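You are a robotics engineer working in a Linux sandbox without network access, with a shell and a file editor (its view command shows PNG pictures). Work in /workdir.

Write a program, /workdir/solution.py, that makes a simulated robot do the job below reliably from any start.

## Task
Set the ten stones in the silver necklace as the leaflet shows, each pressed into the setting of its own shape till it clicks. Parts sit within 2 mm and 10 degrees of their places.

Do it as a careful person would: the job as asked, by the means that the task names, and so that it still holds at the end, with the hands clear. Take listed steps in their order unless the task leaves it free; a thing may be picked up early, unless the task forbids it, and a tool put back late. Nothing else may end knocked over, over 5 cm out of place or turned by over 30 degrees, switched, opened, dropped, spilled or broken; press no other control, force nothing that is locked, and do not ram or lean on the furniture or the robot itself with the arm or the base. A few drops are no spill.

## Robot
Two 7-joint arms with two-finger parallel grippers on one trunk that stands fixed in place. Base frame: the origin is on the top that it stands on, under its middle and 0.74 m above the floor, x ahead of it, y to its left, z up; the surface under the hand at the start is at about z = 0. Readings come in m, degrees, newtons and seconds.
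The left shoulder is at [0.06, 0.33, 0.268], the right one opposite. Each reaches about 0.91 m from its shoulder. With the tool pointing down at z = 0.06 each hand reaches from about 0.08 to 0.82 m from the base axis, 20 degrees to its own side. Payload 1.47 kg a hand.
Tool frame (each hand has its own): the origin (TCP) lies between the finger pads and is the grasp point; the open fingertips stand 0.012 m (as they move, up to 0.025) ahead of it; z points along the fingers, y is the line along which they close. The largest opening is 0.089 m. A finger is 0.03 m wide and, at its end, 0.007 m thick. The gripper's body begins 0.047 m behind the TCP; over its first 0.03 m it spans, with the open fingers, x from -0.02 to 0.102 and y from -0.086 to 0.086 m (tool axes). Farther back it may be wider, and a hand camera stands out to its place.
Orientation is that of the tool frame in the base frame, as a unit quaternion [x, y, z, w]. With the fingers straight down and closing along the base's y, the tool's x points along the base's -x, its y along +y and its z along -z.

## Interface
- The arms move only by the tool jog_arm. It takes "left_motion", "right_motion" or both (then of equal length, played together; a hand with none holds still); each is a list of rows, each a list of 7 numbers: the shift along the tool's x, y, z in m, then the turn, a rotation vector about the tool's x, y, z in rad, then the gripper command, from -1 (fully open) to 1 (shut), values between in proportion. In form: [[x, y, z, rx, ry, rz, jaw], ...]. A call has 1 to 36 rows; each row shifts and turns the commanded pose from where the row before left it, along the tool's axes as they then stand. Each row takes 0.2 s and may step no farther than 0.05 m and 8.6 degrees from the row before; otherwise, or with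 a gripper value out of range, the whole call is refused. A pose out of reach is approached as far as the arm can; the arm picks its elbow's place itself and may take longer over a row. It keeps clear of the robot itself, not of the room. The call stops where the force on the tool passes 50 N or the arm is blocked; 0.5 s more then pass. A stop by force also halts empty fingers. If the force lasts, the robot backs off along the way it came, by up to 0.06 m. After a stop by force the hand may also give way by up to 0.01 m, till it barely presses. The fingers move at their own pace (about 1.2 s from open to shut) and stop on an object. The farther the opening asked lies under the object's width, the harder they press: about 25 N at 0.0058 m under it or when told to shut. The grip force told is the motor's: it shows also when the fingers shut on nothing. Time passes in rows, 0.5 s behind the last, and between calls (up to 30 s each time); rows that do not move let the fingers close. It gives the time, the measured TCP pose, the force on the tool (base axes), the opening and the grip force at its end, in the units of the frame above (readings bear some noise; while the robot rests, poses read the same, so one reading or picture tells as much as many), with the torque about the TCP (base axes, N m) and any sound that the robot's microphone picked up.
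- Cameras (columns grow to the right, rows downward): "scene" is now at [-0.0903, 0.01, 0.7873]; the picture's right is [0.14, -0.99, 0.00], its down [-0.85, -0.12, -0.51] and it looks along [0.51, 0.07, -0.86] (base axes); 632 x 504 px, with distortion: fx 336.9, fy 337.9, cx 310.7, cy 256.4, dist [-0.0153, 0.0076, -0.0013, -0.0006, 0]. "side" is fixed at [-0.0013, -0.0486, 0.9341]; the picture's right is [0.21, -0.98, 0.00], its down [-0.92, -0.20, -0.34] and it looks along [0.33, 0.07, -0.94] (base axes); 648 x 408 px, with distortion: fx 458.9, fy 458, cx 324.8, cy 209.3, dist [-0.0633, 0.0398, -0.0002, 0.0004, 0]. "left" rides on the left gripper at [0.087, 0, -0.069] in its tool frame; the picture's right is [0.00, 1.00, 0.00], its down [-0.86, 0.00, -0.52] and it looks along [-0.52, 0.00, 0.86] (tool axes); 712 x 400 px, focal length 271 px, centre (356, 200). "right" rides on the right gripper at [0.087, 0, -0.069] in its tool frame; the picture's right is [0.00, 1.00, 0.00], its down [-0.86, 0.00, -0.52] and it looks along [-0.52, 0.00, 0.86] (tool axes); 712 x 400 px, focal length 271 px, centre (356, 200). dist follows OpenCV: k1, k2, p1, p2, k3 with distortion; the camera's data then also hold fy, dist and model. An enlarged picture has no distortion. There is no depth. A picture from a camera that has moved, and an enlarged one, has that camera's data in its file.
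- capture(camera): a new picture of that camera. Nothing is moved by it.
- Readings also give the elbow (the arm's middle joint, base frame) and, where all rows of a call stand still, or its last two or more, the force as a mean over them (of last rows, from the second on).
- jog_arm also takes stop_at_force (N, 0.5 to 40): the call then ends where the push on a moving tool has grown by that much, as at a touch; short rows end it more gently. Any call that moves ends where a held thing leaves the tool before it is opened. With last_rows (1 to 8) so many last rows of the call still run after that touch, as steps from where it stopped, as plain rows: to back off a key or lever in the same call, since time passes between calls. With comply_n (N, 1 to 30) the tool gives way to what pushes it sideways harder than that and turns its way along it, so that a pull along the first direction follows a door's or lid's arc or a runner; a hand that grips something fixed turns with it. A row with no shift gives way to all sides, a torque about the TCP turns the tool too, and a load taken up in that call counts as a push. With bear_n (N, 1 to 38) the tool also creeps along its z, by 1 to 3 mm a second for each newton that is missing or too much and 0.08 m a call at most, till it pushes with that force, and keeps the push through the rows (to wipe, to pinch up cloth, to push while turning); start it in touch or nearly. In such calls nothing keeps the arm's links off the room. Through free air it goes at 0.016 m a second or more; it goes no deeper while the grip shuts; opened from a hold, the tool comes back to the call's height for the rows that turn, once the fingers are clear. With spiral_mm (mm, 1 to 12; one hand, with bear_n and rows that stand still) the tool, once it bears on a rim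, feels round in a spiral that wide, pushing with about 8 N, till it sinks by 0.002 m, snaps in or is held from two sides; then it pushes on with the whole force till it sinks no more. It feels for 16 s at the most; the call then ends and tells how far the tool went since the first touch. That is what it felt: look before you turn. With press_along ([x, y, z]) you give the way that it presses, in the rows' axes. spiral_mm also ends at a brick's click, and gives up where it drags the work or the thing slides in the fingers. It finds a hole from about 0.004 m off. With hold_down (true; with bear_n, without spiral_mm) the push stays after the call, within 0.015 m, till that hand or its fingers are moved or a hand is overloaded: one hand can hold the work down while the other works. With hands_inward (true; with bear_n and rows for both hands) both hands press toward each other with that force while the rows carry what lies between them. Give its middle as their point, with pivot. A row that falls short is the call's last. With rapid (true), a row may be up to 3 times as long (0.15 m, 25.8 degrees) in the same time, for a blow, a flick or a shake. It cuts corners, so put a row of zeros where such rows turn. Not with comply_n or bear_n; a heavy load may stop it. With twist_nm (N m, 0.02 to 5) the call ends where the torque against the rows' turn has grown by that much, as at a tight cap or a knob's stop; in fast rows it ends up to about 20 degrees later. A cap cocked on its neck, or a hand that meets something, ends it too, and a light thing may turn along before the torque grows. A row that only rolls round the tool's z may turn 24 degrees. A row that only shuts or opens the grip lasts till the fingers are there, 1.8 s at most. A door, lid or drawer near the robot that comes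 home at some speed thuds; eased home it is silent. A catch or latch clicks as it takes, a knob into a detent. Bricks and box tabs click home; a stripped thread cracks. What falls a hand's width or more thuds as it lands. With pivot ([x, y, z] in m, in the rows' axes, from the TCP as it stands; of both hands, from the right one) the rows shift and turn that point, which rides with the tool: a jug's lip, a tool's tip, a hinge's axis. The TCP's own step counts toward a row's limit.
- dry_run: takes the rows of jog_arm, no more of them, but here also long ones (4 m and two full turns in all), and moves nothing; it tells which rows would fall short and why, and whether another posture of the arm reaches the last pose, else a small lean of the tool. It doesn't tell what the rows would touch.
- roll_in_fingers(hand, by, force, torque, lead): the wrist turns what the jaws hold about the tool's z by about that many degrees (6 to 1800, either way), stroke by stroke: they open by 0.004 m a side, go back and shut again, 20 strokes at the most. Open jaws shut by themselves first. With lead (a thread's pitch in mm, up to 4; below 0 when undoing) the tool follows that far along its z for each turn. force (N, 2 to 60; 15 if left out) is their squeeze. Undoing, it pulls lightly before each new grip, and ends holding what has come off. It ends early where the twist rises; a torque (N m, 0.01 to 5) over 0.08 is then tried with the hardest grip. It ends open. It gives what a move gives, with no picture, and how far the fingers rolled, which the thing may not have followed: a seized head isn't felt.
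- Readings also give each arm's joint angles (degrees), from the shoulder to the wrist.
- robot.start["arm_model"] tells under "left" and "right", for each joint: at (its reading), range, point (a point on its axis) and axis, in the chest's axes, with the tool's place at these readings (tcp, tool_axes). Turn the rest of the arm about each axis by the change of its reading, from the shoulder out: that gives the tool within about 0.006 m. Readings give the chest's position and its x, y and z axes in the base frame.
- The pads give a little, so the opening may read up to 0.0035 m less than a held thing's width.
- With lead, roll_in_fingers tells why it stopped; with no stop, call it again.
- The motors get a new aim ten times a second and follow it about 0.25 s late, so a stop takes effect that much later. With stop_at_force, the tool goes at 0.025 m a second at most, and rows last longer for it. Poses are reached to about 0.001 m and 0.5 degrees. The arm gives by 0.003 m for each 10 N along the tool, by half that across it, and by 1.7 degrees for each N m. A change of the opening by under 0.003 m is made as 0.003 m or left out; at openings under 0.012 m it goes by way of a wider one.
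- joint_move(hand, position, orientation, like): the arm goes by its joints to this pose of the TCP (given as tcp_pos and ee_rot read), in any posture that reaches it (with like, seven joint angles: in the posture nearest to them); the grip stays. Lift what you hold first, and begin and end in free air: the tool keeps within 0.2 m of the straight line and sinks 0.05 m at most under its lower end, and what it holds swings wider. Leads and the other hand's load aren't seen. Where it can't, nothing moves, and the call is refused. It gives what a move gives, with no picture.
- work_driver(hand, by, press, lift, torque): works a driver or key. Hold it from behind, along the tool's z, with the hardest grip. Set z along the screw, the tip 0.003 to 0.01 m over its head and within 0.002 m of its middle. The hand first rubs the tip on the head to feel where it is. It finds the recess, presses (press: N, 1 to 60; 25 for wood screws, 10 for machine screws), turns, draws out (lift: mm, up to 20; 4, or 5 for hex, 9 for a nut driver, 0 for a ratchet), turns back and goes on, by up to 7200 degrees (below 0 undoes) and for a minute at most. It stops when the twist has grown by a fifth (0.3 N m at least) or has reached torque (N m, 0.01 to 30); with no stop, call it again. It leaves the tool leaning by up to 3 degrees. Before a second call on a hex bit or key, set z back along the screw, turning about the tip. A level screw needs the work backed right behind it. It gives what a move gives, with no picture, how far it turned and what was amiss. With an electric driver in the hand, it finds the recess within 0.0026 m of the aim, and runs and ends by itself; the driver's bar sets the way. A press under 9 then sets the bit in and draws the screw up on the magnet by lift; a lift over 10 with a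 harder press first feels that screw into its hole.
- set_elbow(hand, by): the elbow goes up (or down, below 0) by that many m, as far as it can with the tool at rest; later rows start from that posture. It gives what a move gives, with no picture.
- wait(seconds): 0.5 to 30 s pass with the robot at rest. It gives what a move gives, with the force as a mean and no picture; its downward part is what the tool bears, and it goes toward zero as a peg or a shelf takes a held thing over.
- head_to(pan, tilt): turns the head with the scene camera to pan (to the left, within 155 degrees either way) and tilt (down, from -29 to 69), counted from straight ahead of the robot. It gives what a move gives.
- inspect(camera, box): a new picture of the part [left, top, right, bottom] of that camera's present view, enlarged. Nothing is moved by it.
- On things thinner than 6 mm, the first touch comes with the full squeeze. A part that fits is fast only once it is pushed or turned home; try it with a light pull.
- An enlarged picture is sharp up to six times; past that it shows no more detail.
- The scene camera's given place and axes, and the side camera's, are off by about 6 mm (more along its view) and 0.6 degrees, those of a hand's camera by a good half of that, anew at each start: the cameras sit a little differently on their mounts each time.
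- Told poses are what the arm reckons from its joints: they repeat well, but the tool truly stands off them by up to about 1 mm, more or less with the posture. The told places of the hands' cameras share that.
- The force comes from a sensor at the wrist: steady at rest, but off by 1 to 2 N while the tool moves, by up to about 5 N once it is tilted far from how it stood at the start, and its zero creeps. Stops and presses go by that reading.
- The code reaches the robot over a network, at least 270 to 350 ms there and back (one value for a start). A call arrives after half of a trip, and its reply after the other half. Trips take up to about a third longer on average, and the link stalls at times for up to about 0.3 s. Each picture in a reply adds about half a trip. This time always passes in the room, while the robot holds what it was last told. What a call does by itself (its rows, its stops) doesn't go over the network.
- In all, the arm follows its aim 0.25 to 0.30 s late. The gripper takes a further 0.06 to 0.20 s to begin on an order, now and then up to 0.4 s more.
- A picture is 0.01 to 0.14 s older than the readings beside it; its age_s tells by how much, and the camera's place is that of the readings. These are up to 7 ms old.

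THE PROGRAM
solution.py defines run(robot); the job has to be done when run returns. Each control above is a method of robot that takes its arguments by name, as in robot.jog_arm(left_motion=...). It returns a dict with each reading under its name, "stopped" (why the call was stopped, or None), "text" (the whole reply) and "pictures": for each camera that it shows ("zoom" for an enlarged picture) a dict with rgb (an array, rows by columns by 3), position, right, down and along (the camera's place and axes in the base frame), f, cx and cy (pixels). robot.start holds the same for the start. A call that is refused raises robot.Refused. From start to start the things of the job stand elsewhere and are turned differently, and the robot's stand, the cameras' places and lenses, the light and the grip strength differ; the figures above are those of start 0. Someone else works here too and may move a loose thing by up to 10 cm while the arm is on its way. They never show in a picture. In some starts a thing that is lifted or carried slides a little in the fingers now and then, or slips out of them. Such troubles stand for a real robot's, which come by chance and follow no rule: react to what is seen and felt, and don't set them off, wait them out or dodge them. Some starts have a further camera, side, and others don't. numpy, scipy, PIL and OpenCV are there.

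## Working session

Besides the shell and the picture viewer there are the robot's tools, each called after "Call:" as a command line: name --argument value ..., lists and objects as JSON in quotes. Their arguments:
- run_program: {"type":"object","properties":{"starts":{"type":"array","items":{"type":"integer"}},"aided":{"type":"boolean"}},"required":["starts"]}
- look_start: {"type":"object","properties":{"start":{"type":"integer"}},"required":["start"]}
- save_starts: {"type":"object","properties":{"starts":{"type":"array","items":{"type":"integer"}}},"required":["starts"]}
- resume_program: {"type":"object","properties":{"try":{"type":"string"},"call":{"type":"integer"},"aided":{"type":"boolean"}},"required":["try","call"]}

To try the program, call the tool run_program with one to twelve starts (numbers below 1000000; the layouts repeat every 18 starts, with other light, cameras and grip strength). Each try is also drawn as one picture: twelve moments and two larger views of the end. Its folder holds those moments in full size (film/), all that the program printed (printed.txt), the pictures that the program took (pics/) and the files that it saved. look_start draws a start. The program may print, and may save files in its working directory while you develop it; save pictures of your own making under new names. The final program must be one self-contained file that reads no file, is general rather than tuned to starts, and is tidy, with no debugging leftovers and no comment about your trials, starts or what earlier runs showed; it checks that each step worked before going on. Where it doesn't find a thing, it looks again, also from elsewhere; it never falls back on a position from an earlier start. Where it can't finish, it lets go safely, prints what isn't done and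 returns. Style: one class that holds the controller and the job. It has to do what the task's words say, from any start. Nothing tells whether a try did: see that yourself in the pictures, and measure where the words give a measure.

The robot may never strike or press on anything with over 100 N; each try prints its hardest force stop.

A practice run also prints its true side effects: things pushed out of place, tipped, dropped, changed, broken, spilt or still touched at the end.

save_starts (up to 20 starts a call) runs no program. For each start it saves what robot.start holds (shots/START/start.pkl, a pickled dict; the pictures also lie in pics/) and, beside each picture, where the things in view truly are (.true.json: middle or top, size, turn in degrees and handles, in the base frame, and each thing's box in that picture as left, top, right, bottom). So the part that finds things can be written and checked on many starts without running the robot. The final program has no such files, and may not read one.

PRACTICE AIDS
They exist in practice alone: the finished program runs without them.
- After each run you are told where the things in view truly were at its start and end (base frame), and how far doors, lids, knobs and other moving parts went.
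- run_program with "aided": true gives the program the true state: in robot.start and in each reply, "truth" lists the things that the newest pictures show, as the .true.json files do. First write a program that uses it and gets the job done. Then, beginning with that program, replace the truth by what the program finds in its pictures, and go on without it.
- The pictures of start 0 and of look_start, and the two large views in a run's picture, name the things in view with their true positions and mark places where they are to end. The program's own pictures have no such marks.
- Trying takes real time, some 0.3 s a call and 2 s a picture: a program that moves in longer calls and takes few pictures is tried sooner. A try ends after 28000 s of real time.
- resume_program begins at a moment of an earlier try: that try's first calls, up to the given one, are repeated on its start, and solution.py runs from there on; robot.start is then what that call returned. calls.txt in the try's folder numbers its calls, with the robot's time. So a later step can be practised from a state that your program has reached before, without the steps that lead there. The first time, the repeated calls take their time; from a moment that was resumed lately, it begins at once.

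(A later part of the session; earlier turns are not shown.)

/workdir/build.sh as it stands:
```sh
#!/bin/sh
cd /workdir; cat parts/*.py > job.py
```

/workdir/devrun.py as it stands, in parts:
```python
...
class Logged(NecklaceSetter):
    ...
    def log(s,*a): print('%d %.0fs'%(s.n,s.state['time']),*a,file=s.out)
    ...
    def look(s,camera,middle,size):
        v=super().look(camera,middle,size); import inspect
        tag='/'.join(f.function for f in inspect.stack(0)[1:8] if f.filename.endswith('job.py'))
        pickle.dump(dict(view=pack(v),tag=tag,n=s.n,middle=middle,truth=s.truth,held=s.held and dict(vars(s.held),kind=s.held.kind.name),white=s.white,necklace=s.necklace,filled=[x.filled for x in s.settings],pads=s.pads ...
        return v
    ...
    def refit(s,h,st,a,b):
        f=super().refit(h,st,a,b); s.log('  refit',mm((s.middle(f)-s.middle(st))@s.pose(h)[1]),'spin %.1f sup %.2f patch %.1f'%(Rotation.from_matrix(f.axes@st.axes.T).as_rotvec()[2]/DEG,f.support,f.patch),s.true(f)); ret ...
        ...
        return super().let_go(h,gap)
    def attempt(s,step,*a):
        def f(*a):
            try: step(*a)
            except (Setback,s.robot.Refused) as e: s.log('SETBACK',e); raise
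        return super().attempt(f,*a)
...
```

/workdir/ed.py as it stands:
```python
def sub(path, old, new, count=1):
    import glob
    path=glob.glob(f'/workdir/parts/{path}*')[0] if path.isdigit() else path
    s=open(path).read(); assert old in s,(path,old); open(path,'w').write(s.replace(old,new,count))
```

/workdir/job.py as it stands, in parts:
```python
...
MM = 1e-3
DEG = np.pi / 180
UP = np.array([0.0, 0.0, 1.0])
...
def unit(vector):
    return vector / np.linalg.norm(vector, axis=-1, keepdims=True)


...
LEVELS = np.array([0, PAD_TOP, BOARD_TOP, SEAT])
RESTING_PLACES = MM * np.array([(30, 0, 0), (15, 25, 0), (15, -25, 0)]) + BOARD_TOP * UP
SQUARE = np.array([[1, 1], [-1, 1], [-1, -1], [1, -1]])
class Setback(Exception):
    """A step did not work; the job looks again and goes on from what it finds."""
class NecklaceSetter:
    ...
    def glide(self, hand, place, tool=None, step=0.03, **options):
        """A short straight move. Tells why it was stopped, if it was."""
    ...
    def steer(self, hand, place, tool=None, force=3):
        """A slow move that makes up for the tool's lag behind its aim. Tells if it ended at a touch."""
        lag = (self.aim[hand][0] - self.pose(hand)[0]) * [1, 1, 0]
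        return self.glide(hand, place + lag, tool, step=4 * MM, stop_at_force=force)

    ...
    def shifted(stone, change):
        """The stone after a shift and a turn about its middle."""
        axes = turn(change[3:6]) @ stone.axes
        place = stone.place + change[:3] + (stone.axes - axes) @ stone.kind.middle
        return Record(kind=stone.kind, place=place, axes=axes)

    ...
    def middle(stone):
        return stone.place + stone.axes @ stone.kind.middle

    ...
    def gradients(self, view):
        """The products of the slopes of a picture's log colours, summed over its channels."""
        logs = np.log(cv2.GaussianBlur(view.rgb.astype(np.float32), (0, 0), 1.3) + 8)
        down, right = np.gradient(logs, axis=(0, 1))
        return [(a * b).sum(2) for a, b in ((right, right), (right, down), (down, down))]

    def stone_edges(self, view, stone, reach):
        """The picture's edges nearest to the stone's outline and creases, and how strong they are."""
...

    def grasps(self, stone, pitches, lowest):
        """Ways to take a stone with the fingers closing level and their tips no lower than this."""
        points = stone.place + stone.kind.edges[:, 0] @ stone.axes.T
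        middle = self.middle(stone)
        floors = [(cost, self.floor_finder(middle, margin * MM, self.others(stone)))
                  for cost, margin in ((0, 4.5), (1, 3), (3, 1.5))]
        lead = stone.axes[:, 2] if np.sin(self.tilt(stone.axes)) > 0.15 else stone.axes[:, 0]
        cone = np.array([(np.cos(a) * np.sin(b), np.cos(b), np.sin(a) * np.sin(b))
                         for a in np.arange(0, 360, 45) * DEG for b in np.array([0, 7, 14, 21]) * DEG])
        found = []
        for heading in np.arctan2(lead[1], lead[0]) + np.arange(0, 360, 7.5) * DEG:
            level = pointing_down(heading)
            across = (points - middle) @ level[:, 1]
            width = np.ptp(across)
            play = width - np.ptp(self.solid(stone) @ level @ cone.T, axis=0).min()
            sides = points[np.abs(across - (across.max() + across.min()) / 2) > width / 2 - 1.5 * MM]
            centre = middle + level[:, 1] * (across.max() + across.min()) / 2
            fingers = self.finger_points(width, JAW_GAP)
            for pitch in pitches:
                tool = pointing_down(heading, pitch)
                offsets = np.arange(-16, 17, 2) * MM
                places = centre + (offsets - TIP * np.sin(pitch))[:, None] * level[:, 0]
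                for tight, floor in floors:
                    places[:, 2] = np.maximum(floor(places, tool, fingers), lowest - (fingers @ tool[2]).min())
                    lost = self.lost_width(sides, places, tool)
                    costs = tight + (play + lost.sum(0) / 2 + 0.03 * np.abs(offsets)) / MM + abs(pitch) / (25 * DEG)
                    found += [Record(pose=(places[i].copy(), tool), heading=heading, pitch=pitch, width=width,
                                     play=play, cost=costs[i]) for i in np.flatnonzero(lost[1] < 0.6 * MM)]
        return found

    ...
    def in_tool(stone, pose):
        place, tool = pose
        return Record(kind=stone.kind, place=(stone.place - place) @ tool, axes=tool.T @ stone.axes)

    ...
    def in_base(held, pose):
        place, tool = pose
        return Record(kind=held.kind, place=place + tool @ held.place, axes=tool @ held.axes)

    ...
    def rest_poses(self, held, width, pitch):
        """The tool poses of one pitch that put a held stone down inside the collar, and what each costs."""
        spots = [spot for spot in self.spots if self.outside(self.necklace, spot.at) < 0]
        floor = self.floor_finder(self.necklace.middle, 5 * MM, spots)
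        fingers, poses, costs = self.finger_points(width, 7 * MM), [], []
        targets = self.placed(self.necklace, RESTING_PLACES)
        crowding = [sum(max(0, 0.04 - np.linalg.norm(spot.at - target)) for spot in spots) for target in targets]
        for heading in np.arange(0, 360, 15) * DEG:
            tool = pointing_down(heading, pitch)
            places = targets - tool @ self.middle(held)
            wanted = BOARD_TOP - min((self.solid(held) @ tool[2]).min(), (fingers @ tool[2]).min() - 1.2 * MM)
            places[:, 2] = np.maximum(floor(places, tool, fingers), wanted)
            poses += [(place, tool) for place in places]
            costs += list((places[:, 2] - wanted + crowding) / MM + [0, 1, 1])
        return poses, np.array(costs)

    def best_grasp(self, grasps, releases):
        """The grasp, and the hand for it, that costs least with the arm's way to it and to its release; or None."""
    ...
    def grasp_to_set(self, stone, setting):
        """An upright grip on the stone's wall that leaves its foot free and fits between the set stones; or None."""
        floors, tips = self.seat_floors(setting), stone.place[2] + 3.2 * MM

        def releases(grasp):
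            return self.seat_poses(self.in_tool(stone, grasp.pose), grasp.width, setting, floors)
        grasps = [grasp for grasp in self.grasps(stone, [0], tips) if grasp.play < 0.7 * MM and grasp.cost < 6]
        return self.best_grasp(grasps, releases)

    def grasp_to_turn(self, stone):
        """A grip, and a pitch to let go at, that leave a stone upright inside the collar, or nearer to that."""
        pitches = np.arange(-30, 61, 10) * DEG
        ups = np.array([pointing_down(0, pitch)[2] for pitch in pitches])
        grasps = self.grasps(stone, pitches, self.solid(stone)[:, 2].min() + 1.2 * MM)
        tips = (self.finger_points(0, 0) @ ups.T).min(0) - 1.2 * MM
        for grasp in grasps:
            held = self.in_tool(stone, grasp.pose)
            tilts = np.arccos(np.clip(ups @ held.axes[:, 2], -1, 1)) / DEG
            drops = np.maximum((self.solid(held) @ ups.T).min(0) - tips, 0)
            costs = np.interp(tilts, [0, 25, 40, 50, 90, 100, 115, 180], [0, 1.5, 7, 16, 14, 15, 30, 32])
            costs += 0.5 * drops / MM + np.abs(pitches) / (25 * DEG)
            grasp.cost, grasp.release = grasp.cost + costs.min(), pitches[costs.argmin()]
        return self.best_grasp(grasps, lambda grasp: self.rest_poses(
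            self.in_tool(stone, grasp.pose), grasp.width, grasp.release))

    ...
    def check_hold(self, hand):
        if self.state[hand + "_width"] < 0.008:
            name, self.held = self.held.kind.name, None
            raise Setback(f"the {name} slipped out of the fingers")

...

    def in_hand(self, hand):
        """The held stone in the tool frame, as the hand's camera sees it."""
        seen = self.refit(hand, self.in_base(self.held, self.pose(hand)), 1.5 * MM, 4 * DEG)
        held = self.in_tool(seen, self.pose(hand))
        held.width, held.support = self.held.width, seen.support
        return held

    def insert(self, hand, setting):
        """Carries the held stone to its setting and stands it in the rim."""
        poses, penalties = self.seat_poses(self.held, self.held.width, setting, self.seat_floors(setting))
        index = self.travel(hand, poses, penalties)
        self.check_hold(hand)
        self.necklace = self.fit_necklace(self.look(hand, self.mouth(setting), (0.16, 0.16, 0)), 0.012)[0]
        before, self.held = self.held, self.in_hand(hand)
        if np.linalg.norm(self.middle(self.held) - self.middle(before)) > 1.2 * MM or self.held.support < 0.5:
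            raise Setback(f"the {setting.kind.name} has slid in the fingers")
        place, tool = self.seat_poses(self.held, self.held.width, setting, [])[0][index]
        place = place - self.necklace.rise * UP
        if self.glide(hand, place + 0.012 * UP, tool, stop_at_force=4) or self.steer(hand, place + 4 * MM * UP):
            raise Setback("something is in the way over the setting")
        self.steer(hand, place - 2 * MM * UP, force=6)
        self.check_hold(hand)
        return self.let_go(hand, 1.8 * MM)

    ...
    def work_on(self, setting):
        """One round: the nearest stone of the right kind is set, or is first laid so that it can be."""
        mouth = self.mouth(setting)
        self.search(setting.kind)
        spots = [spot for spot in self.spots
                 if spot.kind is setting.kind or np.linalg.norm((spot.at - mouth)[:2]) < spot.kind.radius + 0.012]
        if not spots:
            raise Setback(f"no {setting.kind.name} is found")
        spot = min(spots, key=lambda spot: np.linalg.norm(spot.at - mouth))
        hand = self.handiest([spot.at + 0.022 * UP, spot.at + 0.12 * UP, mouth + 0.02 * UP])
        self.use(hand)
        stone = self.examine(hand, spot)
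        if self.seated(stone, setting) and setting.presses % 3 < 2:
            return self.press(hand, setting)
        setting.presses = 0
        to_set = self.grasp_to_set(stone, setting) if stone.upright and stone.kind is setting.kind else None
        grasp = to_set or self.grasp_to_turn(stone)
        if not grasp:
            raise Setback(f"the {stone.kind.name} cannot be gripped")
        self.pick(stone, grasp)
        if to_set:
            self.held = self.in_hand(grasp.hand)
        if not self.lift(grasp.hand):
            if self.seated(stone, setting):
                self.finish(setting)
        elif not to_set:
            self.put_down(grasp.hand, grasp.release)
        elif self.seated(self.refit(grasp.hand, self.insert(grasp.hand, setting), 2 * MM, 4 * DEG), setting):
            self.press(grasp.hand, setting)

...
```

```bash
cd /workdir && python3 - <<'E'
from ed import sub
sub('60','''    def in_hand(self, hand):
        """The held stone in the tool frame, as the hand's camera sees it."""
        seen = self.refit(hand, self.in_base(self.held, self.pose(hand)), 1.5 * MM, 4 * DEG)
        held = self.in_tool(seen, self.pose(hand))
        held.width, held.support = self.held.width, seen.support
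        return held
''','''    def measure_slide(self, hand):
        """Corrects how the stone lies in the fingers. Its colour spills on the pads, so only edges count."""
        pose = self.pose(hand)
        stone = self.in_base(self.held, pose)
        view = self.look(hand, self.middle(stone), (0.04, 0.04, 0.02))
        view.gradients = self.gradients(view)

        def slid(shift, pitch):
            return self.shifted(stone, np.r_[pose[1][:, 0] * shift * MM, pose[1][:, 1] * pitch * DEG])

        def support(shift, pitch):
            edges = self.stone_edges(view, slid(shift, pitch), 0.25 * MM)
            crosswise = edges.lengths * unit(edges.normals)[:, 1] ** 2
            return np.average(edges.strength, weights=crosswise) - 0.012 * abs(shift) - 0.01 * abs(pitch)
        best, shift, pitch = max((support(shift, pitch), shift, pitch)
                                 for shift in np.arange(-6, 6.1, 0.25) for pitch in range(-12, 13, 4))
        if best < 0.45 or abs(pitch) > 4:
            raise Setback(f"the {stone.kind.name} has turned in the fingers")
        seen = self.in_tool(slid(shift * min(abs(shift) / 1.2, 1), pitch), pose)
        self.held.place, self.held.axes = seen.place, seen.axes
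        return best, shift, pitch
''')
sub('60','''        before, self.held = self.held, self.in_hand(hand)
        if np.linalg.norm(self.middle(self.held) - self.middle(before)) > 1.2 * MM or self.held.support < 0.5:
            raise Setback(f"the {setting.kind.name} has slid in the fingers")
''','''        self.measure_slide(hand)
''')
sub('60','''        self.steer(hand, place - 2 * MM * UP, force=6)
        self.check_hold(hand)
''','''        self.steer(hand, place - 1.7 * MM * UP, force=11)
        self.check_hold(hand)
        if self.pose(hand)[0][2] > place[2] + 1.3 * MM:
            raise Setback(f"the {setting.kind.name} does not enter its setting")
        self.glide(hand, self.pose(hand)[0])
''')
sub('60','''        if to_set:
            self.held = self.in_hand(grasp.hand)
''','')
sub('50','def grasps(self, stone, pitches, lowest):','def grasps(self, stone, pitches, offsets, lowest):')
sub('50','''                offsets = np.arange(-16, 17, 2) * MM
''','')
sub('50','0.03 * np.abs(offsets)','0.1 * np.abs(offsets)')
sub('50','''        grasps = [grasp for grasp in self.grasps(stone, [0], tips) if grasp.play < 0.7 * MM and grasp.cost < 6]
        return self.best_grasp(grasps, releases)''','''        grasps = self.grasps(stone, [0], np.arange(-8, 9, 2) * MM, tips)
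        return self.best_grasp([grasp for grasp in grasps if grasp.play < 0.7 * MM and grasp.cost < 6], releases)''')
sub('50','self.grasps(stone, pitches, self.solid','self.grasps(stone, pitches, np.arange(-14, 15, 2) * MM, self.solid')
sub('00','[(30, 0, 0), (15, 25, 0), (15, -25, 0)]','[(30, 0, 0), (12, 35, 0), (12, -35, 0), (55, 32, 0), (55, -32, 0)]')
sub('50','+ [0, 1, 1])','+ (RESTING_PLACES[:, 1] != 0))')
sub('devrun.py','''    def attempt(s''','''    def measure_slide(s,h):
        r=super().measure_slide(h); s.log('  slide sup %.2f shift %.2f pitch %d'%r)
    def attempt(s''')
E
./build.sh
```

```text
(no output)
```

Call:
run_program --starts '[1,2,8,16]' --aided true

```text
start 1: the program ran to its end; ended at 736 s after 474 calls; force stops 0; side effects: none; picture: runs/017_start1/film.png
truly, at the start (base frame, m): large oval turquoise middle [0.293, 0.268, 0.007], turned -102.0 degrees; amber drop middle [0.303, -0.243, 0.014], turned -16.0 degrees; oval amethyst middle [0.263, -0.31, 0.014], turned -95.0 degrees; oval amethyst middle [0.237, 0.249, 0.014], turned 89.0 degrees; square jade middle [0.306, 0.124, 0.01], turned 43.0 degrees; square jade middle [0.336, -0.285, 0.014], turned -90.0 degrees; six-sided lapis middle [0.281, -0.18, 0.006], turned -147.0 degrees; six-sided lapis middle [0.197, 0.15, 0.014], turned 43.0 degrees; round carnelian middle [0.357, 0.104, 0.006], turned -61.0 degrees; round carnelian middle [0.336, -0.225, 0.014], turned -80.0 degrees; necklace leaflet middle [0.569, -0.027, 0.133], turned -88.0 degrees; silver necklace middle [0.31, -0.03, 0.013], turned -90.0 degrees; cream stone pad middle [0.273, 0.192, 0.004], turned -88.0 degrees; grey stone pad middle [0.28, -0.255, 0.004], turned -90.0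 degrees
truly, at the end (base frame, m): large oval turquoise middle [0.256, -0.03, 0.028], turned 91.0 degrees; amber drop middle [0.214, -0.03, 0.028], turned -90.0 degrees; oval amethyst middle [0.267, -0.068, 0.028], turned -89.0 degrees; oval amethyst middle [0.267, 0.008, 0.028], turned 91.0 degrees; square jade middle [0.287, 0.035, 0.027], turned -1.0 degrees; square jade middle [0.287, -0.095, 0.027], turned -90.0 degrees; six-sided lapis middle [0.314, -0.111, 0.028], turned -150.0 degrees; six-sided lapis middle [0.314, 0.051, 0.028], turned 30.0 degrees; round carnelian middle [0.34, -0.029, 0.027], turned 149.0 degrees; round carnelian middle [0.336, -0.225, 0.014], turned -80.0 degrees; silver necklace middle [0.31, -0.03, 0.013], turned -90.0 degrees; necklace leaflet middle [0.569, -0.027, 0.133], turned -88.0 degrees; cream stone pad middle [0.273, 0.192, 0.004], turned -88.0 degrees; grey stone pad middle [0.28, -0.255, 0.004], turned -90.0 degrees
Setback: the amber does not enter its setting
Setback: the left arm finds no free way
Setback: the left arm finds no free way
Setback: the left arm finds no free way
Setback: the left arm finds no free way
Setback: the left arm finds no free way
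Setback: the left arm finds no free way
Setback: the left arm finds no free way
Setback: the left arm finds no free way
Setback: the left arm finds no free way
Setback: the left arm finds no free way
Setback: the left arm finds no free way
Setback: the left arm finds no free way
Setback: the left arm finds no free way
Setback: the left arm finds no free way
Setback: the left arm finds no free way
Setback: the left arm finds no free way
Setback: the left arm finds no free way
Setback: the left arm finds no free way
Setback: the left arm finds no free way
Setback: the left arm finds no free way
Setback: the left arm finds no free way
Setback: the left arm finds no free way
Setback: the left arm finds no free way
Setback: the left arm finds no free way
Setback: the left arm finds no free way
Setback: the left arm finds no free way
Setback: the left arm finds no free way
Setback: the left arm finds no free way
Not set: carnelian, carnelian

start 2: the program ran to its end; ended at 1074 s after 692 calls; force stops 0; side effects: none; picture: runs/017_start2/film.png
truly, at the start (base frame, m): large oval turquoise middle [0.427, 0.178, 0.007], turned 117.0 degrees; amber drop middle [0.344, -0.188, 0.014], turned -75.0 degrees; oval amethyst middle [0.27, -0.118, 0.006], turned -85.0 degrees; oval amethyst middle [0.404, 0.315, 0.014], turned -123.0 degrees; square jade middle [0.273, 0.253, 0.014], turned -77.0 degrees; square jade middle [0.386, -0.235, 0.014], turned -90.0 degrees; six-sided lapis middle [0.338, -0.233, 0.014], turned -16.0 degrees; six-sided lapis middle [0.216, 0.309, 0.006], turned 88.0 degrees; round carnelian middle [0.248, 0.217, 0.014], turned 14.0 degrees; round carnelian middle [0.423, -0.277, 0.006], turned -169.0 degrees; cream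 stone pad middle [0.325, 0.266, 0.004], turned -93.0 degrees; necklace leaflet middle [0.608, -0.054, 0.133], turned -92.0 degrees; silver necklace middle [0.36, 0.02, 0.013], turned -90.0 degrees; grey stone pad middle [0.33, -0.205, 0.004], turned -90.0 degrees
truly, at the end (base frame, m): large oval turquoise middle [0.306, 0.02, 0.028], turned 90.0 degrees; amber drop middle [0.264, 0.02, 0.028], turned -90.0 degrees; oval amethyst middle [0.317, 0.058, 0.028], turned 90.0 degrees; oval amethyst middle [0.317, -0.018, 0.028], turned -90.0 degrees; square jade middle [0.337, 0.085, 0.027], turned -180.0 degrees; square jade middle [0.337, -0.045, 0.027], turned 0.0 degrees; six-sided lapis middle [0.364, -0.061, 0.028], turned -90.0 degrees; six-sided lapis middle [0.364, 0.101, 0.028], turned -30.0 degrees; round carnelian middle [0.395, 0.107, 0.028], turned -12.0 degrees; round carnelian middle [0.395, -0.067, 0.028], turned -82.0 degrees
Setback: the lapis has turned in the fingers
Setback: the necklace's edges are not clear
Setback: the necklace's edges are not clear
Setback: the necklace's edges are not clear
Setback: the necklace's edges are not clear
Setback: the necklace's edges are not clear
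Setback: the necklace's edges are not clear
Setback: the necklace's edges are not clear
All ten stones are set.

start 8: the program ran to its end; ended at 1979 s after 1135 calls; force stops 0; side effects: none; picture: runs/017_start8/film.png
truly, at the start (base frame, m): large oval turquoise middle [0.201, 0.183, 0.015], turned -63.0 degrees; amber drop middle [0.213, -0.253, 0.014], turned -47.0 degrees; oval amethyst middle [0.175, -0.278, 0.014], turned -35.0 degrees; oval amethyst middle [0.132, 0.135, 0.01], turned -71.0 degrees; square jade middle [0.226, 0.135, 0.014], turned -36.0 degrees; square jade middle [0.296, -0.329, 0.014], turned -79.0 degrees; six-sided lapis middle [0.269, -0.216, 0.006], turned 67.0 degrees; six-sided lapis middle [0.308, 0.217, 0.006], turned -98.0 degrees; round carnelian middle [0.262, 0.211, 0.007], turned -179.0 degrees; round carnelian middle [0.325, -0.316, 0.014], turned -162.0 degrees; necklace leaflet middle [0.51, -0.111, 0.133], turned -91.0 degrees; cream stone pad middle [0.227, 0.136, 0.004], turned -88.0 degrees; silver necklace middle [0.26, -0.08, 0.013], turned -90.0 degrees; grey stone pad middle [0.235, -0.31, 0.004], turned -79.0 degrees
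truly, at the end (base frame, m): large oval turquoise middle [0.206, -0.08, 0.028], turned -91.0 degrees; amber drop middle [0.293, -0.08, 0.026], turned -66.0 degrees; oval amethyst middle [0.217, -0.118, 0.028], turned -90.0 degrees; oval amethyst middle [0.217, -0.042, 0.028], turned -92.0 degrees; square jade middle [0.237, -0.015, 0.027], turned -90.0 degrees; square jade middle [0.296, -0.329, 0.014], turned -79.0 degrees; six-sided lapis middle [0.273, -0.045, 0.028], turned 135.0 degrees; six-sided lapis middle [0.308, 0.217, 0.006], turned -98.0 degrees; round carnelian middle [0.295, 0.007, 0.028], turned -168.0 degrees; round carnelian middle [0.295, -0.167, 0.028], turned -158.0 degrees
Setback: the right arm finds no free way
Setback: the amber slipped out of the fingers
Setback: the amethyst does not enter its setting
Setback: the left arm finds no free way
Setback: the left arm finds no free way
Setback: the left arm finds no free way
Setback: the left arm finds no free way
Setback: the left arm finds no free way
Setback: the left arm finds no free way
Setback: the left arm finds no free way
Setback: the left arm finds no free way
Setback: the left arm finds no free way
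Setback: the left arm finds no free way
Setback: the left arm finds no free way
Setback: the left arm finds no free way
Setback: the left arm finds no free way
Setback: the left arm finds no free way
Setback: the left arm finds no free way
Setback: the left arm finds no free way
Setback: the left arm finds no free way
Setback: the left arm finds no free way
Setback: the left arm finds no free way
Setback: the left arm finds no free way
Setback: the left arm finds no free way
Setback: the left arm finds no free way
Setback: the left arm finds no free way
Setback: the left arm finds no free way
Setback: the left arm finds no free way
Setback: the left arm finds no free way
Setback: the left arm finds no free way
Setback: the lapis is not where it was
Setback: the necklace is not in view
Not set: amber, jade, lapis, lapis

start 16: the program ran to its end; ended at 1701 s after 1031 calls; force stops 0; side effects: none; picture: runs/017_start16/film.png
truly, at the start (base frame, m): large oval turquoise middle [0.223, 0.285, 0.015], turned 163.0 degrees; amber drop middle [0.253, -0.131, 0.009], turned 50.0 degrees; oval amethyst middle [0.231, -0.253, 0.014], turned -83.0 degrees; oval amethyst middle [0.13, 0.178, 0.01], turned 136.0 degrees; square jade middle [0.272, 0.246, 0.014], turned -141.0 degrees; square jade middle [0.286, -0.235, 0.014], turned -90.0 degrees; six-sided lapis middle [0.204, -0.162, 0.014], turned 174.0 degrees; six-sided lapis middle [0.124, 0.223, 0.008], turned 80.0 degrees; round carnelian middle [0.332, 0.238, 0.006], turned 67.0 degrees; round carnelian middle [0.285, -0.197, 0.014], turned -129.0 degrees; necklace leaflet middle [0.51, -0.04, 0.133], turned -87.0 degrees; silver necklace middle [0.26, 0.02, 0.013], turned -90.0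 degrees; grey stone pad middle [0.23, -0.205, 0.004], turned -90.0 degrees; cream stone pad middle [0.223, 0.238, 0.004], turned -88.0 degrees
truly, at the end (base frame, m): large oval turquoise middle [0.291, 0.022, 0.027], turned 136.0 degrees; amber drop middle [0.315, -0.012, 0.026], turned 53.0 degrees; oval amethyst middle [0.217, -0.018, 0.028], turned -90.0 degrees; oval amethyst middle [0.217, 0.058, 0.028], turned 83.0 degrees; square jade middle [0.237, 0.085, 0.027], turned 180.0 degrees; square jade middle [0.237, -0.045, 0.027], turned -90.0 degrees; six-sided lapis middle [0.264, -0.061, 0.028], turned -30.0 degrees; six-sided lapis middle [0.124, 0.223, 0.008], turned 80.0 degrees; round carnelian middle [0.295, 0.107, 0.028], turned 32.0 degrees; round carnelian middle [0.295, -0.067, 0.028], turned -113.0 degrees
Setback: the right arm finds no free way
Setback: the right arm finds no free way
Setback: the right arm finds no free way
Setback: the right arm finds no free way
Setback: the right arm finds no free way
Setback: the right arm finds no free way
Setback: the right arm finds no free way
Setback: the right arm finds no free way
Setback: the right arm finds no free way
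Setback: the right arm finds no free way
Setback: the right arm finds no free way
Setback: the right arm finds no free way
Setback: the right arm finds no free way
Setback: the right arm finds no free way
Setback: the right arm finds no free way
Setback: the right arm finds no free way
Setback: the left arm finds no free way
Setback: the left arm finds no free way
Setback: the left arm finds no free way
Setback: the jade slipped out of the fingers
Setback: the right arm was stopped: stopped (right hand): the held thing left the tool; the commanded pose is now the measured one
Setback: the jade slipped out of the fingers
Setback: the left arm finds no free way
Setback: the left arm finds no free way
Setback: the left arm finds no free way
Setback: the left arm finds no free way
Setback: the left arm finds no free way
Setback: the left arm finds no free way
Setback: the left arm finds no free way
Setback: the left arm finds no free way
Setback: the left arm finds no free way
Setback: the left arm finds no free way
Setback: the left arm finds no free way
Setback: the left arm finds no free way
Setback: the left arm finds no free way
Setback: the left arm finds no free way
Not set: turquoise, amber, lapis
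```

```bash
cd /workdir; ./lg.sh 017_start1/ 2>/dev/null; cat > lg.sh <<'E'
#!/bin/sh
# usage: lg.sh run start [pattern] [width]
cat /workdir/runs/$1_start$2/out.txt | sed -e 's/stopped in row.*/stop/' -e 's/jog_arm //' -e "s/'stop_at_force': /saf/" | grep -E "${3:-.}" | cut -c1-${4:-150}
E
./lg.sh 017 1 | awk '$1>385' | head -24; echo; ./lg.sh 017 1 "slide|enter|saf11"; echo; ./lg.sh 017 2 "pose|pick|SETB|let go|slide" | awk '$1>100' | head -70
```

```text
386 596s == work lapis [  4.2 -81.4   0. ]
399 616s pose left lapis [ 281.9 -179.1   -0.3] tilt 0 yaw -57 sup 0.87 patch 4.3 lead 9.4 TRUE d[-1. -1.  0.] tilt 0 yaw -57.0
399 616s pick left cost 5.7 pitch -10 w 15.6 play 0.0 x 7.4 depth 4.1 RELEASE -10
403 623s   refit [ 1.   0.1 -0.2] spin -0.2 sup 0.93 patch 2.3 TRUE d[-1.  0.  0.] tilt 0 yaw -57.0
406 630s   width 15.6 held [ 9.1 -0.  26.8]
410 638s   let go [339.9 -29.2  19.8] tilt 0 yaw -30.5 off [ 73.4 -38.2  -5. ] w 15.6
412 641s == work lapis [  4.2 -81.4   0. ]
420 651s pose left lapis [340.1 -28.2  19.9] tilt 0 yaw -30 sup 0.87 patch 2.9 lead 9.1 TRUE d[-1. -1.  0.] tilt 0 yaw -30.0
420 651s pick left cost 2.1 pitch 0 w 15.6 play 0.0 x -0.0 depth 2.8 
424 657s   refit [-0.1  0.1  0. ] spin -0.2 sup 0.92 patch 0.2 TRUE d[-1. -1. -0.] tilt 0 yaw -30.0
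427 663s   width 15.6 held [-0.1 -0.  29.1]
431 667s   necklace [311.  -29.6] rise 0.4 yaw -0.04 84
432 667s   slide sup 0.75 shift 0.00 pitch 0
436 674s   let go [ 315.  -111.1   22.8] tilt 0 yaw -60.2 off [-0.1 -0.1 -2.4] w 15.6
439 676s   refit [ 0.3 -0.3 -0. ] spin 0.1 sup 0.83 patch 5.6 TRUE d[-2.  0.  0.] tilt 0 yaw -60.0
442 680s     {saf3} z 59.2 [-0.4, 0.8, 1.2] stop
443 682s     {'bear_n': 27} z 57.8 [-7.0, 10.7, 26.9] heard: snap
444 686s == work carnelian [35.3 87.2  0. ]
453 697s pose left carnelian [358.1 101.7  11. ] tilt 147 yaw 35 sup 0.79 patch 45.6 lead 4.0 TRUE d[-0. -1. -0.] tilt 142 yaw 29.0
453 697s pick left cost 24.1 pitch 0 w 14.9 play 0.9 x -10.0 depth 4.8 RELEASE 60
457 706s   refit [ 0.6  0.3 -0. ] spin -2.1 sup 0.82 patch 1.7 TRUE d[-1. -2. -0.] tilt 142 yaw 29.0
460 712s   width 14.0 held [-13.4   0.5  15.3]
470 728s     {saf3} z 47.2 [-3.5, 0.3, 2.5] stop
471 731s   let go [342.9 -24.4  27.9] tilt 88 yaw 155.5 off [ 27.7 -76.1   2.7] w 14.0

81 134s   slide sup 0.76 shift -1.00 pitch 0
84 138s     {saf11} z 51.1 [-0.1, -1.0, 0.9] stop
143 236s   slide sup 0.80 shift -0.75 pitch 0
146 240s     {saf11} z 53.4 [-0.2, -1.3, 0.8] stop
146 242s SETBACK the amber does not enter its setting
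171 278s   slide sup 0.72 shift 0.25 pitch 0
205 326s   slide sup 0.67 shift -0.50 pitch 0
243 382s   slide sup 0.75 shift 0.00 pitch -4
297 464s   slide sup 0.94 shift -0.75 pitch 0
338 526s   slide sup 0.86 shift 0.75 pitch 0
374 578s   slide sup 0.67 shift -0.50 pitch 0
432 667s   slide sup 0.75 shift 0.00 pitch 0

110 172s pose right amethyst [ 270.6 -118.8   11.8] tilt 179 yaw 6 sup 0.85 patch 4.3 lead 6.1 TRUE d[-1.  1.  0.] tilt 180 yaw 5.0
110 172s pick left cost 27.2 pitch -20 w 21.9 play 1.1 x -3.9 depth -0.9 RELEASE 60
129 210s   let go [392.5  26.2  30.2] tilt 101 yaw -28.2 off [ 29.2 -76.4   5.7] w 21.5
140 224s pose left amethyst [391.4  29.5  28. ] tilt 86 yaw -28 sup 0.80 patch 3.9 lead 15.1 TRUE d[ 0. -0. -0.] tilt 90 yaw 241.0
140 224s pick left cost 9.1 pitch 50 w 22.0 play 0.7 x -7.5 depth 4.2 RELEASE -10
157 255s   let go [392.6  21.   24.6] tilt 26 yaw -87.5 off [76.  38.3  0.1] w 21.8
167 268s pose left amethyst [394.7  21.5  20.4] tilt 2 yaw -83 sup 0.98 patch 3.6 lead 10.2 TRUE d[ 0. -0. -0.] tilt 0 yaw 96.0
167 268s pick left cost 2.3 pitch 0 w 16.0 play -0.0 x 0.0 depth 2.8 
178 285s   slide sup 0.76 shift 0.00 pitch 0
182 292s   let go [317.2  58.8  22.7] tilt 0 yaw 0.1 off [ 0.6 -0.2 -1.8] w 15.9
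197 313s pose left amethyst [402.5 315.4   8.2] tilt 1 yaw -33 sup 0.90 patch 2.1 lead 11.8 TRUE d[ 2. -0. -0.] tilt 0 yaw -33.0
197 313s pick left cost 3.4 pitch 0 w 21.6 play 1.5 x 8.0 depth 4.8 RELEASE 0
207 337s   let go [389.8  21.4  20.1] tilt 0 yaw -90.7 off [ 73.2 -37.6  -4.4] w 21.5
217 349s pose left amethyst [390.2  20.4  20.4] tilt 2 yaw -90 sup 0.97 patch 3.6 lead 11.0 TRUE d[-0. -1. -0.] tilt 0 yaw -90.0
217 349s pick left cost 2.2 pitch 0 w 16.0 play 0.0 x 0.0 depth 2.8 
228 368s   slide sup 0.74 shift -0.75 pitch 0
232 375s   let go [317.3 -17.2  23. ] tilt 0 yaw 0.0 off [ 0.4  0.4 -1.7] w 15.9
252 405s pose right jade [273.  251.7   7.9] tilt 0 yaw 13 sup 0.86 patch 3.4 lead 9.3 TRUE d[-0.  1.  1.] tilt 0 yaw 13.0
252 405s pick right cost 3.0 pitch 0 w 16.0 play 0.0 x 0.0 depth 2.3 
264 422s   slide sup 0.84 shift -1.50 pitch 0
268 429s   let go [337.6  84.1  22.7] tilt 0 yaw -89.8 off [ 0.3  0.8 -1.8] w 15.9
284 454s pose right jade [ 386.6 -236.2    7.9] tilt 0 yaw -90 sup 0.88 patch 3.9 lead 9.2 TRUE d[-1.  1.  1.] tilt 0 yaw 0.0
284 454s pick right cost 2.9 pitch 0 w 16.0 play 0.0 x 0.0 depth 2.3 
295 470s   slide sup 0.82 shift -1.25 pitch 0
299 477s   let go [337.5 -45.7  22.7] tilt 0 yaw 0.3 off [ 0.2  0.1 -1.7] w 15.9
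315 503s pose right lapis [215.9 308.2  11.1] tilt 180 yaw -61 sup 0.93 patch 12.9 lead 10.8 TRUE d[0. 1. 1.] tilt 180 yaw 178.0
315 503s pick right cost 21.9 pitch 50 w 15.6 play -0.0 x -9.9 depth -0.5 RELEASE -30
332 534s   let go [393.4  23.9  33.8] tilt 100 yaw 167.5 off [ 29.  -76.6   9.4] w 15.5
347 557s pose left lapis [390.1  29.6  27.9] tilt 90 yaw 143 sup 0.89 patch 1.5 lead 29.8 TRUE d[-0. -0.  0.] tilt 90 yaw 61.0
347 557s pick left cost 11.4 pitch 0 w 18.0 play 1.2 x -8.0 depth 6.6 RELEASE 60
361 584s   let go [391.6  21.5  25.3] tilt 30 yaw -120.5 off [ 74.4 -35.6   0.9] w 18.1
373 599s pose left lapis [391.5  23.4  20.1] tilt 1 yaw 0 sup 0.92 patch 1.8 lead 12.1 TRUE d[ 0. -0. -0.] tilt 0 yaw 61.0
373 599s pick left cost 2.4 pitch 0 w 15.6 play 0.0 x -0.0 depth 2.8 
384 614s   slide sup 0.55 shift 0.75 pitch 0
388 620s   let go [363.7 102.2  23.1] tilt 0 yaw 0.1 off [ 0.2  0.5 -1.6] w 15.5
408 650s pose right lapis [ 338.3 -234.3    7.8] tilt 0 yaw -46 sup 0.90 patch 2.8 lead 11.5 TRUE d[-0.  1.  0.] tilt 0 yaw 74.0
408 650s pick right cost 2.8 pitch 0 w 15.6 play 0.0 x -0.0 depth 2.8 
419 666s SETBACK the lapis has turned in the fingers
421 672s   let go [389.7  18.8  20.2] tilt 0 yaw -104.8 off [72.7 38.4 -4.9] w 15.5
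431 684s pose right lapis [390.4  17.6  19.8] tilt 0 yaw -45 sup 0.87 patch 4.0 lead 11.3 TRUE d[-0.  1.  0.] tilt 0 yaw 15.0
431 684s pick right cost 2.5 pitch 0 w 15.6 play -0.0 x -0.0 depth 2.8 
443 700s   slide sup 0.80 shift 0.75 pitch 0
447 707s   let go [365.2 -61.9  23.2] tilt 0 yaw -59.4 off [ 0.7  0.5 -1.8] w 15.5
463 729s pose right carnelian [248.9 215.8   7.8] tilt 0 yaw 100 sup 0.89 patch 3.4 lead 10.3 TRUE d[-1.  1.  0.] tilt 0 yaw 104.0
463 729s pick right cost 2.0 pitch 0 w 14.0 play 0.0 x 0.0 depth 2.8 
475 747s   slide sup 0.73 shift 0.00 pitch 0
479 755s   let go [395.9 106.6  22.8] tilt 0 yaw 75.5 off [ 0.3  0.4 -1.7] w 14.1
496 781s pose right carnelian [ 423.3 -278.2   -0.2] tilt 0 yaw -138 sup 0.90 patch 5.1 lead 11.2 TRUE d[-0.  1.  0.] tilt 0 yaw -79.0
496 781s pick right cost 2.4 pitch 0 w 14.0 play 0.0 x -6.0 depth 2.8 
506 799s SETBACK the necklace's edges are not clear
509 806s   let go [391.   18.9  19.9] tilt 0 yaw -75.6 off [73.2 38.5 -4.6] w 14.1
519 818s pose right carnelian [390.   17.7  20. ] tilt 0 yaw -150 sup 0.99 patch 4.8 lead 11.4 TRUE d[-1.  1.  0.] tilt 0 yaw -17.0
519 818s pick right cost 1.9 pitch 0 w 14.0 play 0.0 x 0.0 depth 2.8 
530 835s SETBACK the necklace's edges are not clear
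533 842s   let go [391.1  18.7  19.8] tilt 0 yaw -150.3 off [73.3 38.4 -4.7] w 14.1
543 853s pose right carnelian [390.6  17.6  19.9] tilt 0 yaw -150 sup 0.99 patch 4.5 lead 11.5 TRUE d[-1.  1.  0.] tilt 0 yaw -18.0
543 853s pick right cost 1.9 pitch 0 w 14.0 play 0.0 x 0.0 depth 2.8 
554 869s SETBACK the necklace's edges are not clear
557 876s   let go [390.7  18.4  19.9] tilt 0 yaw -142.6 off [72.9 38.  -4.6] w 14.1
567 888s pose right carnelian [390.4  17.6  20. ] tilt 0 yaw -75 sup 0.99 patch 3.5 lead 11.2 TRUE d[-0.  1.  0.] tilt 0 yaw -10.0
567 888s pick right cost 1.9 pitch 0 w 14.0 play 0.0 x 0.0 depth 2.8 
578 904s SETBACK the necklace's edges are not clear
582 911s   let go [390.5  18.3  20.2] tilt 0 yaw -67.4 off [72.6 38.  -4.3] w 14.1
592 924s pose right carnelian [390.3  17.4  19.9] tilt 0 yaw 30 sup 0.99 patch 4.9 lead 11.2 TRUE d[-0.  1.  0.] tilt 0 yaw -2.0
592 924s pick right cost 1.9 pitch 0 w 14.0 play 0.0 x 0.0 depth 2.8 
603 943s SETBACK the necklace's edges are not clear
606 951s   let go [390.7  19.2  19.8] tilt 0 yaw 30.2 off [ 73.2 -37.5  -4.7] w 14.1
616 963s pose right carnelian [390.4  18.3  19.9] tilt 0 yaw -150 sup 0.98 patch 6.0 lead 10.8 TRUE d[-0.  1.  0.] tilt 0 yaw -2.0
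616 963s pick right cost 1.9 pitch 0 w 14.0 play 0.0 x 0.0 depth 2.8 
627 979s SETBACK the necklace's edges are not clear
```

```bash
cd /workdir && f(){ ./lg.sh 017 $1 "pose|pick|SETB|let go|scan|==" 125 | grep -v ready; }; f 8 | head -42; echo ...; f 8 | grep -A12 -m1 "not where" ; echo; f 16 | head -20
```

```text
21 37s scan right [ 260.9 -305.5   -0. ] 4
36 64s scan left [260.5 144.1  -0. ] 9
36 64s == work turquoise [-54.   0.   0.]
48 83s pose right turquoise [202.1 182.2   8. ] tilt 1 yaw 28 sup 0.88 patch 3.9 lead 12.9 TRUE d[-1.  1.  0.] tilt 0 yaw 27.
48 83s pick right cost 4.1 pitch 0 w 23.0 play -0.0 x 0.0 depth 3.8 
57 99s SETBACK the right arm finds no free way
61 108s   let go [289.  -81.1  19.9] tilt 0 yaw -60.3 off [73.  37.8 -4.9] w 22.7
63 111s == work turquoise [-54.   0.   0.]
70 122s pose right turquoise [289.5 -82.2  20.2] tilt 1 yaw 119 sup 0.98 patch 5.3 lead 16.7 TRUE d[-0.  1. -0.] tilt 0 yaw -
70 122s pick right cost 3.4 pitch 0 w 23.0 play -0.0 x 0.0 depth 3.8 
85 146s   let go [206.6 -80.   22.7] tilt 0 yaw -179.8 off [ 0.7  0.8 -2.1] w 22.7
93 158s == work amber [-100.5    0.     0. ]
105 178s pose left amber [ 209.3 -256.3    8.1] tilt 1 yaw 43 sup 0.88 patch 1.4 lead 13.1 TRUE d[ 1.  0. -1.] tilt 0 yaw 43.
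105 178s pick left cost 1.6 pitch 0 w 18.0 play 0.0 x -0.0 depth 5.3 RELEASE 0
118 207s   let go [285.4 -82.2  19.9] tilt 0 yaw 22.3 off [68.5 36.7 -4.9] w 17.8
120 210s == work amber [-100.5    0.     0. ]
132 232s pose right amber [291.  -82.4  20.1] tilt 1 yaw 24 sup 0.90 patch 3.7 lead 11.2 TRUE d[-1.  1. -1.] tilt 0 yaw 24.0
132 232s pick right cost 2.1 pitch 0 w 18.0 play 0.0 x 0.0 depth 5.3 RELEASE 0
142 253s   let go [285.9 -82.4  20. ] tilt 0 yaw 23.3 off [69.  36.6 -4.8] w 17.8
144 256s == work amber [-100.5    0.     0. ]
151 267s pose right amber [286.4 -83.   20.1] tilt 1 yaw 23 sup 0.87 patch 3.6 lead 9.7 TRUE d[-0.  0. -1.] tilt 0 yaw 23.0
151 267s pick right cost 2.2 pitch 0 w 18.0 play 0.0 x -0.0 depth 5.3 RELEASE 0
161 288s   let go [286.1 -82.6  19.8] tilt 0 yaw 21.9 off [69.2 36.4 -5. ] w 17.8
163 292s == work amber [-100.5    0.     0. ]
171 303s pose right amber [286.8 -82.1  19.9] tilt 0 yaw 22 sup 0.90 patch 3.3 lead 11.0 TRUE d[-1.  0. -0.] tilt 0 yaw 22.0
171 303s pick right cost 2.0 pitch 0 w 18.0 play 0.0 x 0.0 depth 5.3 RELEASE 0
181 323s   let go [286.  -81.9  20.1] tilt 0 yaw 22.7 off [69.1 37.1 -4.7] w 17.8
183 326s == work amber [-100.5    0.     0. ]
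190 337s pose right amber [286.2 -82.6  20. ] tilt 1 yaw 24 sup 0.87 patch 4.1 lead 9.5 TRUE d[-1.  1. -1.] tilt 0 yaw 23.0
190 337s pick right cost 2.2 pitch 0 w 18.0 play 0.0 x -0.0 depth 5.3 RELEASE 0
201 360s   let go [286.1 -82.   20. ] tilt 0 yaw 21.9 off [69.1 37.  -4.8] w 17.8
203 363s == work amber [-100.5    0.     0. ]
211 376s pose right amber [287.1 -82.2  20.2] tilt 1 yaw 23 sup 0.90 patch 2.0 lead 10.5 TRUE d[-1.  1. -1.] tilt 0 yaw 22.0
211 376s pick right cost 2.0 pitch 0 w 18.0 play 0.0 x -0.0 depth 5.3 RELEASE 0
221 396s   let go [285.9 -82.4  20.2] tilt 0 yaw 22.9 off [69.  36.6 -4.6] w 17.8
223 399s == work amber [-100.5    0.     0. ]
230 410s pose right amber [286.8 -83.   20. ] tilt 1 yaw 23 sup 0.87 patch 4.3 lead 10.1 TRUE d[-1.  0. -0.] tilt 0 yaw 23.0
230 410s pick right cost 2.2 pitch 0 w 18.0 play 0.0 x -0.0 depth 5.3 RELEASE 0
241 433s   let go [285.7 -82.2  19.8] tilt 0 yaw 22.0 off [68.7 36.8 -5. ] w 17.8
243 436s == work amber [-100.5    0.     0. ]
251 448s pose right amber [286.6 -82.6  19.9] tilt 0 yaw 23 sup 0.90 patch 4.1 lead 11.0 TRUE d[-1.  1. -0.] tilt 0 yaw 23.0
251 448s pick right cost 2.0 pitch 0 w 18.0 play 0.0 x -0.0 depth 5.3 RELEASE 0
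...
713 1264s SETBACK the lapis is not where it was
713 1264s == work lapis [  4.2 -81.4   0. ]
720 1277s pose left lapis [ 335.6 -110.7   31.5] tilt 180 yaw -95 sup 0.92 patch 4.8 lead 14.1 TRUE d[0. 1. 0.] tilt 180 yaw 
720 1277s pick left cost 22.5 pitch 50 w 15.6 play -0.0 x -7.1 depth -0.7 RELEASE -30
740 1313s   let go [275.8 -40.6  30.7] tilt 100 yaw -13.5 off [ 11.  -41.1   6.6] w 15.7
742 1316s == work lapis [  4.2 -81.4   0. ]
751 1328s pose left lapis [280.2 -41.2  27.7] tilt 90 yaw -119 sup 0.89 patch 1.4 lead 23.7 TRUE d[1. 1. 0.] tilt 90 yaw 240.
751 1328s pick right cost 18.1 pitch 0 w 12.0 play -0.0 x -4.0 depth 6.5 RELEASE 0
769 1362s   let go [277.1 -41.9  27.7] tilt 90 yaw 121.3 off [ 12.3 -42.3   3.6] w 11.9
771 1365s == work lapis [  4.2 -81.4   0. ]
784 1385s pose left lapis [275.8 -42.3  27.9] tilt 90 yaw 162 sup 0.92 patch 1.4 lead 28.0 TRUE d[0. 0. 0.] tilt 90 yaw 225.0
784 1385s pick left cost 15.9 pitch 0 w 12.0 play -0.0 x 0.0 depth 6.6 RELEASE 0
794 1407s   let go [277.3 -42.1  27.9] tilt 90 yaw 174.6 off [ 12.5 -42.5   3.7] w 11.5

20 36s scan right [ 259. -205.    0.] 5
36 62s scan left [259.8 246.1  -0. ] 10
36 62s == work turquoise [-54.   0.   0.]
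47 80s pose right turquoise [222.8 285.3   7.9] tilt 0 yaw -107 sup 0.86 patch 3.4 lead 15.6 TRUE d[ 0. -0.  0.] tilt 0 yaw 2
47 80s pick right cost 4.2 pitch 0 w 23.0 play 0.0 x 0.0 depth 3.8 
56 98s SETBACK the right arm finds no free way
60 105s   let go [290.1  21.6  20. ] tilt 0 yaw -135.5 off [ 73.  -37.5  -4.8] w 22.7
62 108s == work turquoise [-54.   0.   0.]
70 118s pose right turquoise [289.5  21.8  20.6] tilt 1 yaw -136 sup 0.98 patch 3.0 lead 14.4 TRUE d[ 0.  0. -1.] tilt 0 yaw 
70 118s pick right cost 3.7 pitch 0 w 23.0 play 0.0 x 0.0 depth 3.8 
78 134s SETBACK the right arm finds no free way
81 139s   let go [290.4  21.4  19.9] tilt 0 yaw -134.7 off [ 73.3 -37.7  -4.9] w 22.7
83 142s == work turquoise [-54.   0.   0.]
91 155s pose right turquoise [290.   22.2  20.7] tilt 1 yaw -135 sup 0.97 patch 4.2 lead 13.1 TRUE d[ 1. -0. -1.] tilt 0 yaw 
91 155s pick right cost 3.6 pitch 0 w 23.0 play -0.0 x 0.0 depth 3.8 
99 170s SETBACK the right arm finds no free way
102 174s   let go [290.3  21.4  19.9] tilt 0 yaw -134.4 off [ 73.1 -37.8  -4.9] w 22.7
104 177s == work turquoise [-54.   0.   0.]
113 189s pose right turquoise [289.9  21.7  20.6] tilt 1 yaw 45 sup 0.98 patch 3.0 lead 14.6 TRUE d[ 1.  0. -1.] tilt 0 yaw 2
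113 189s pick right cost 3.7 pitch 0 w 23.0 play -0.0 x 0.0 depth 3.8 
```

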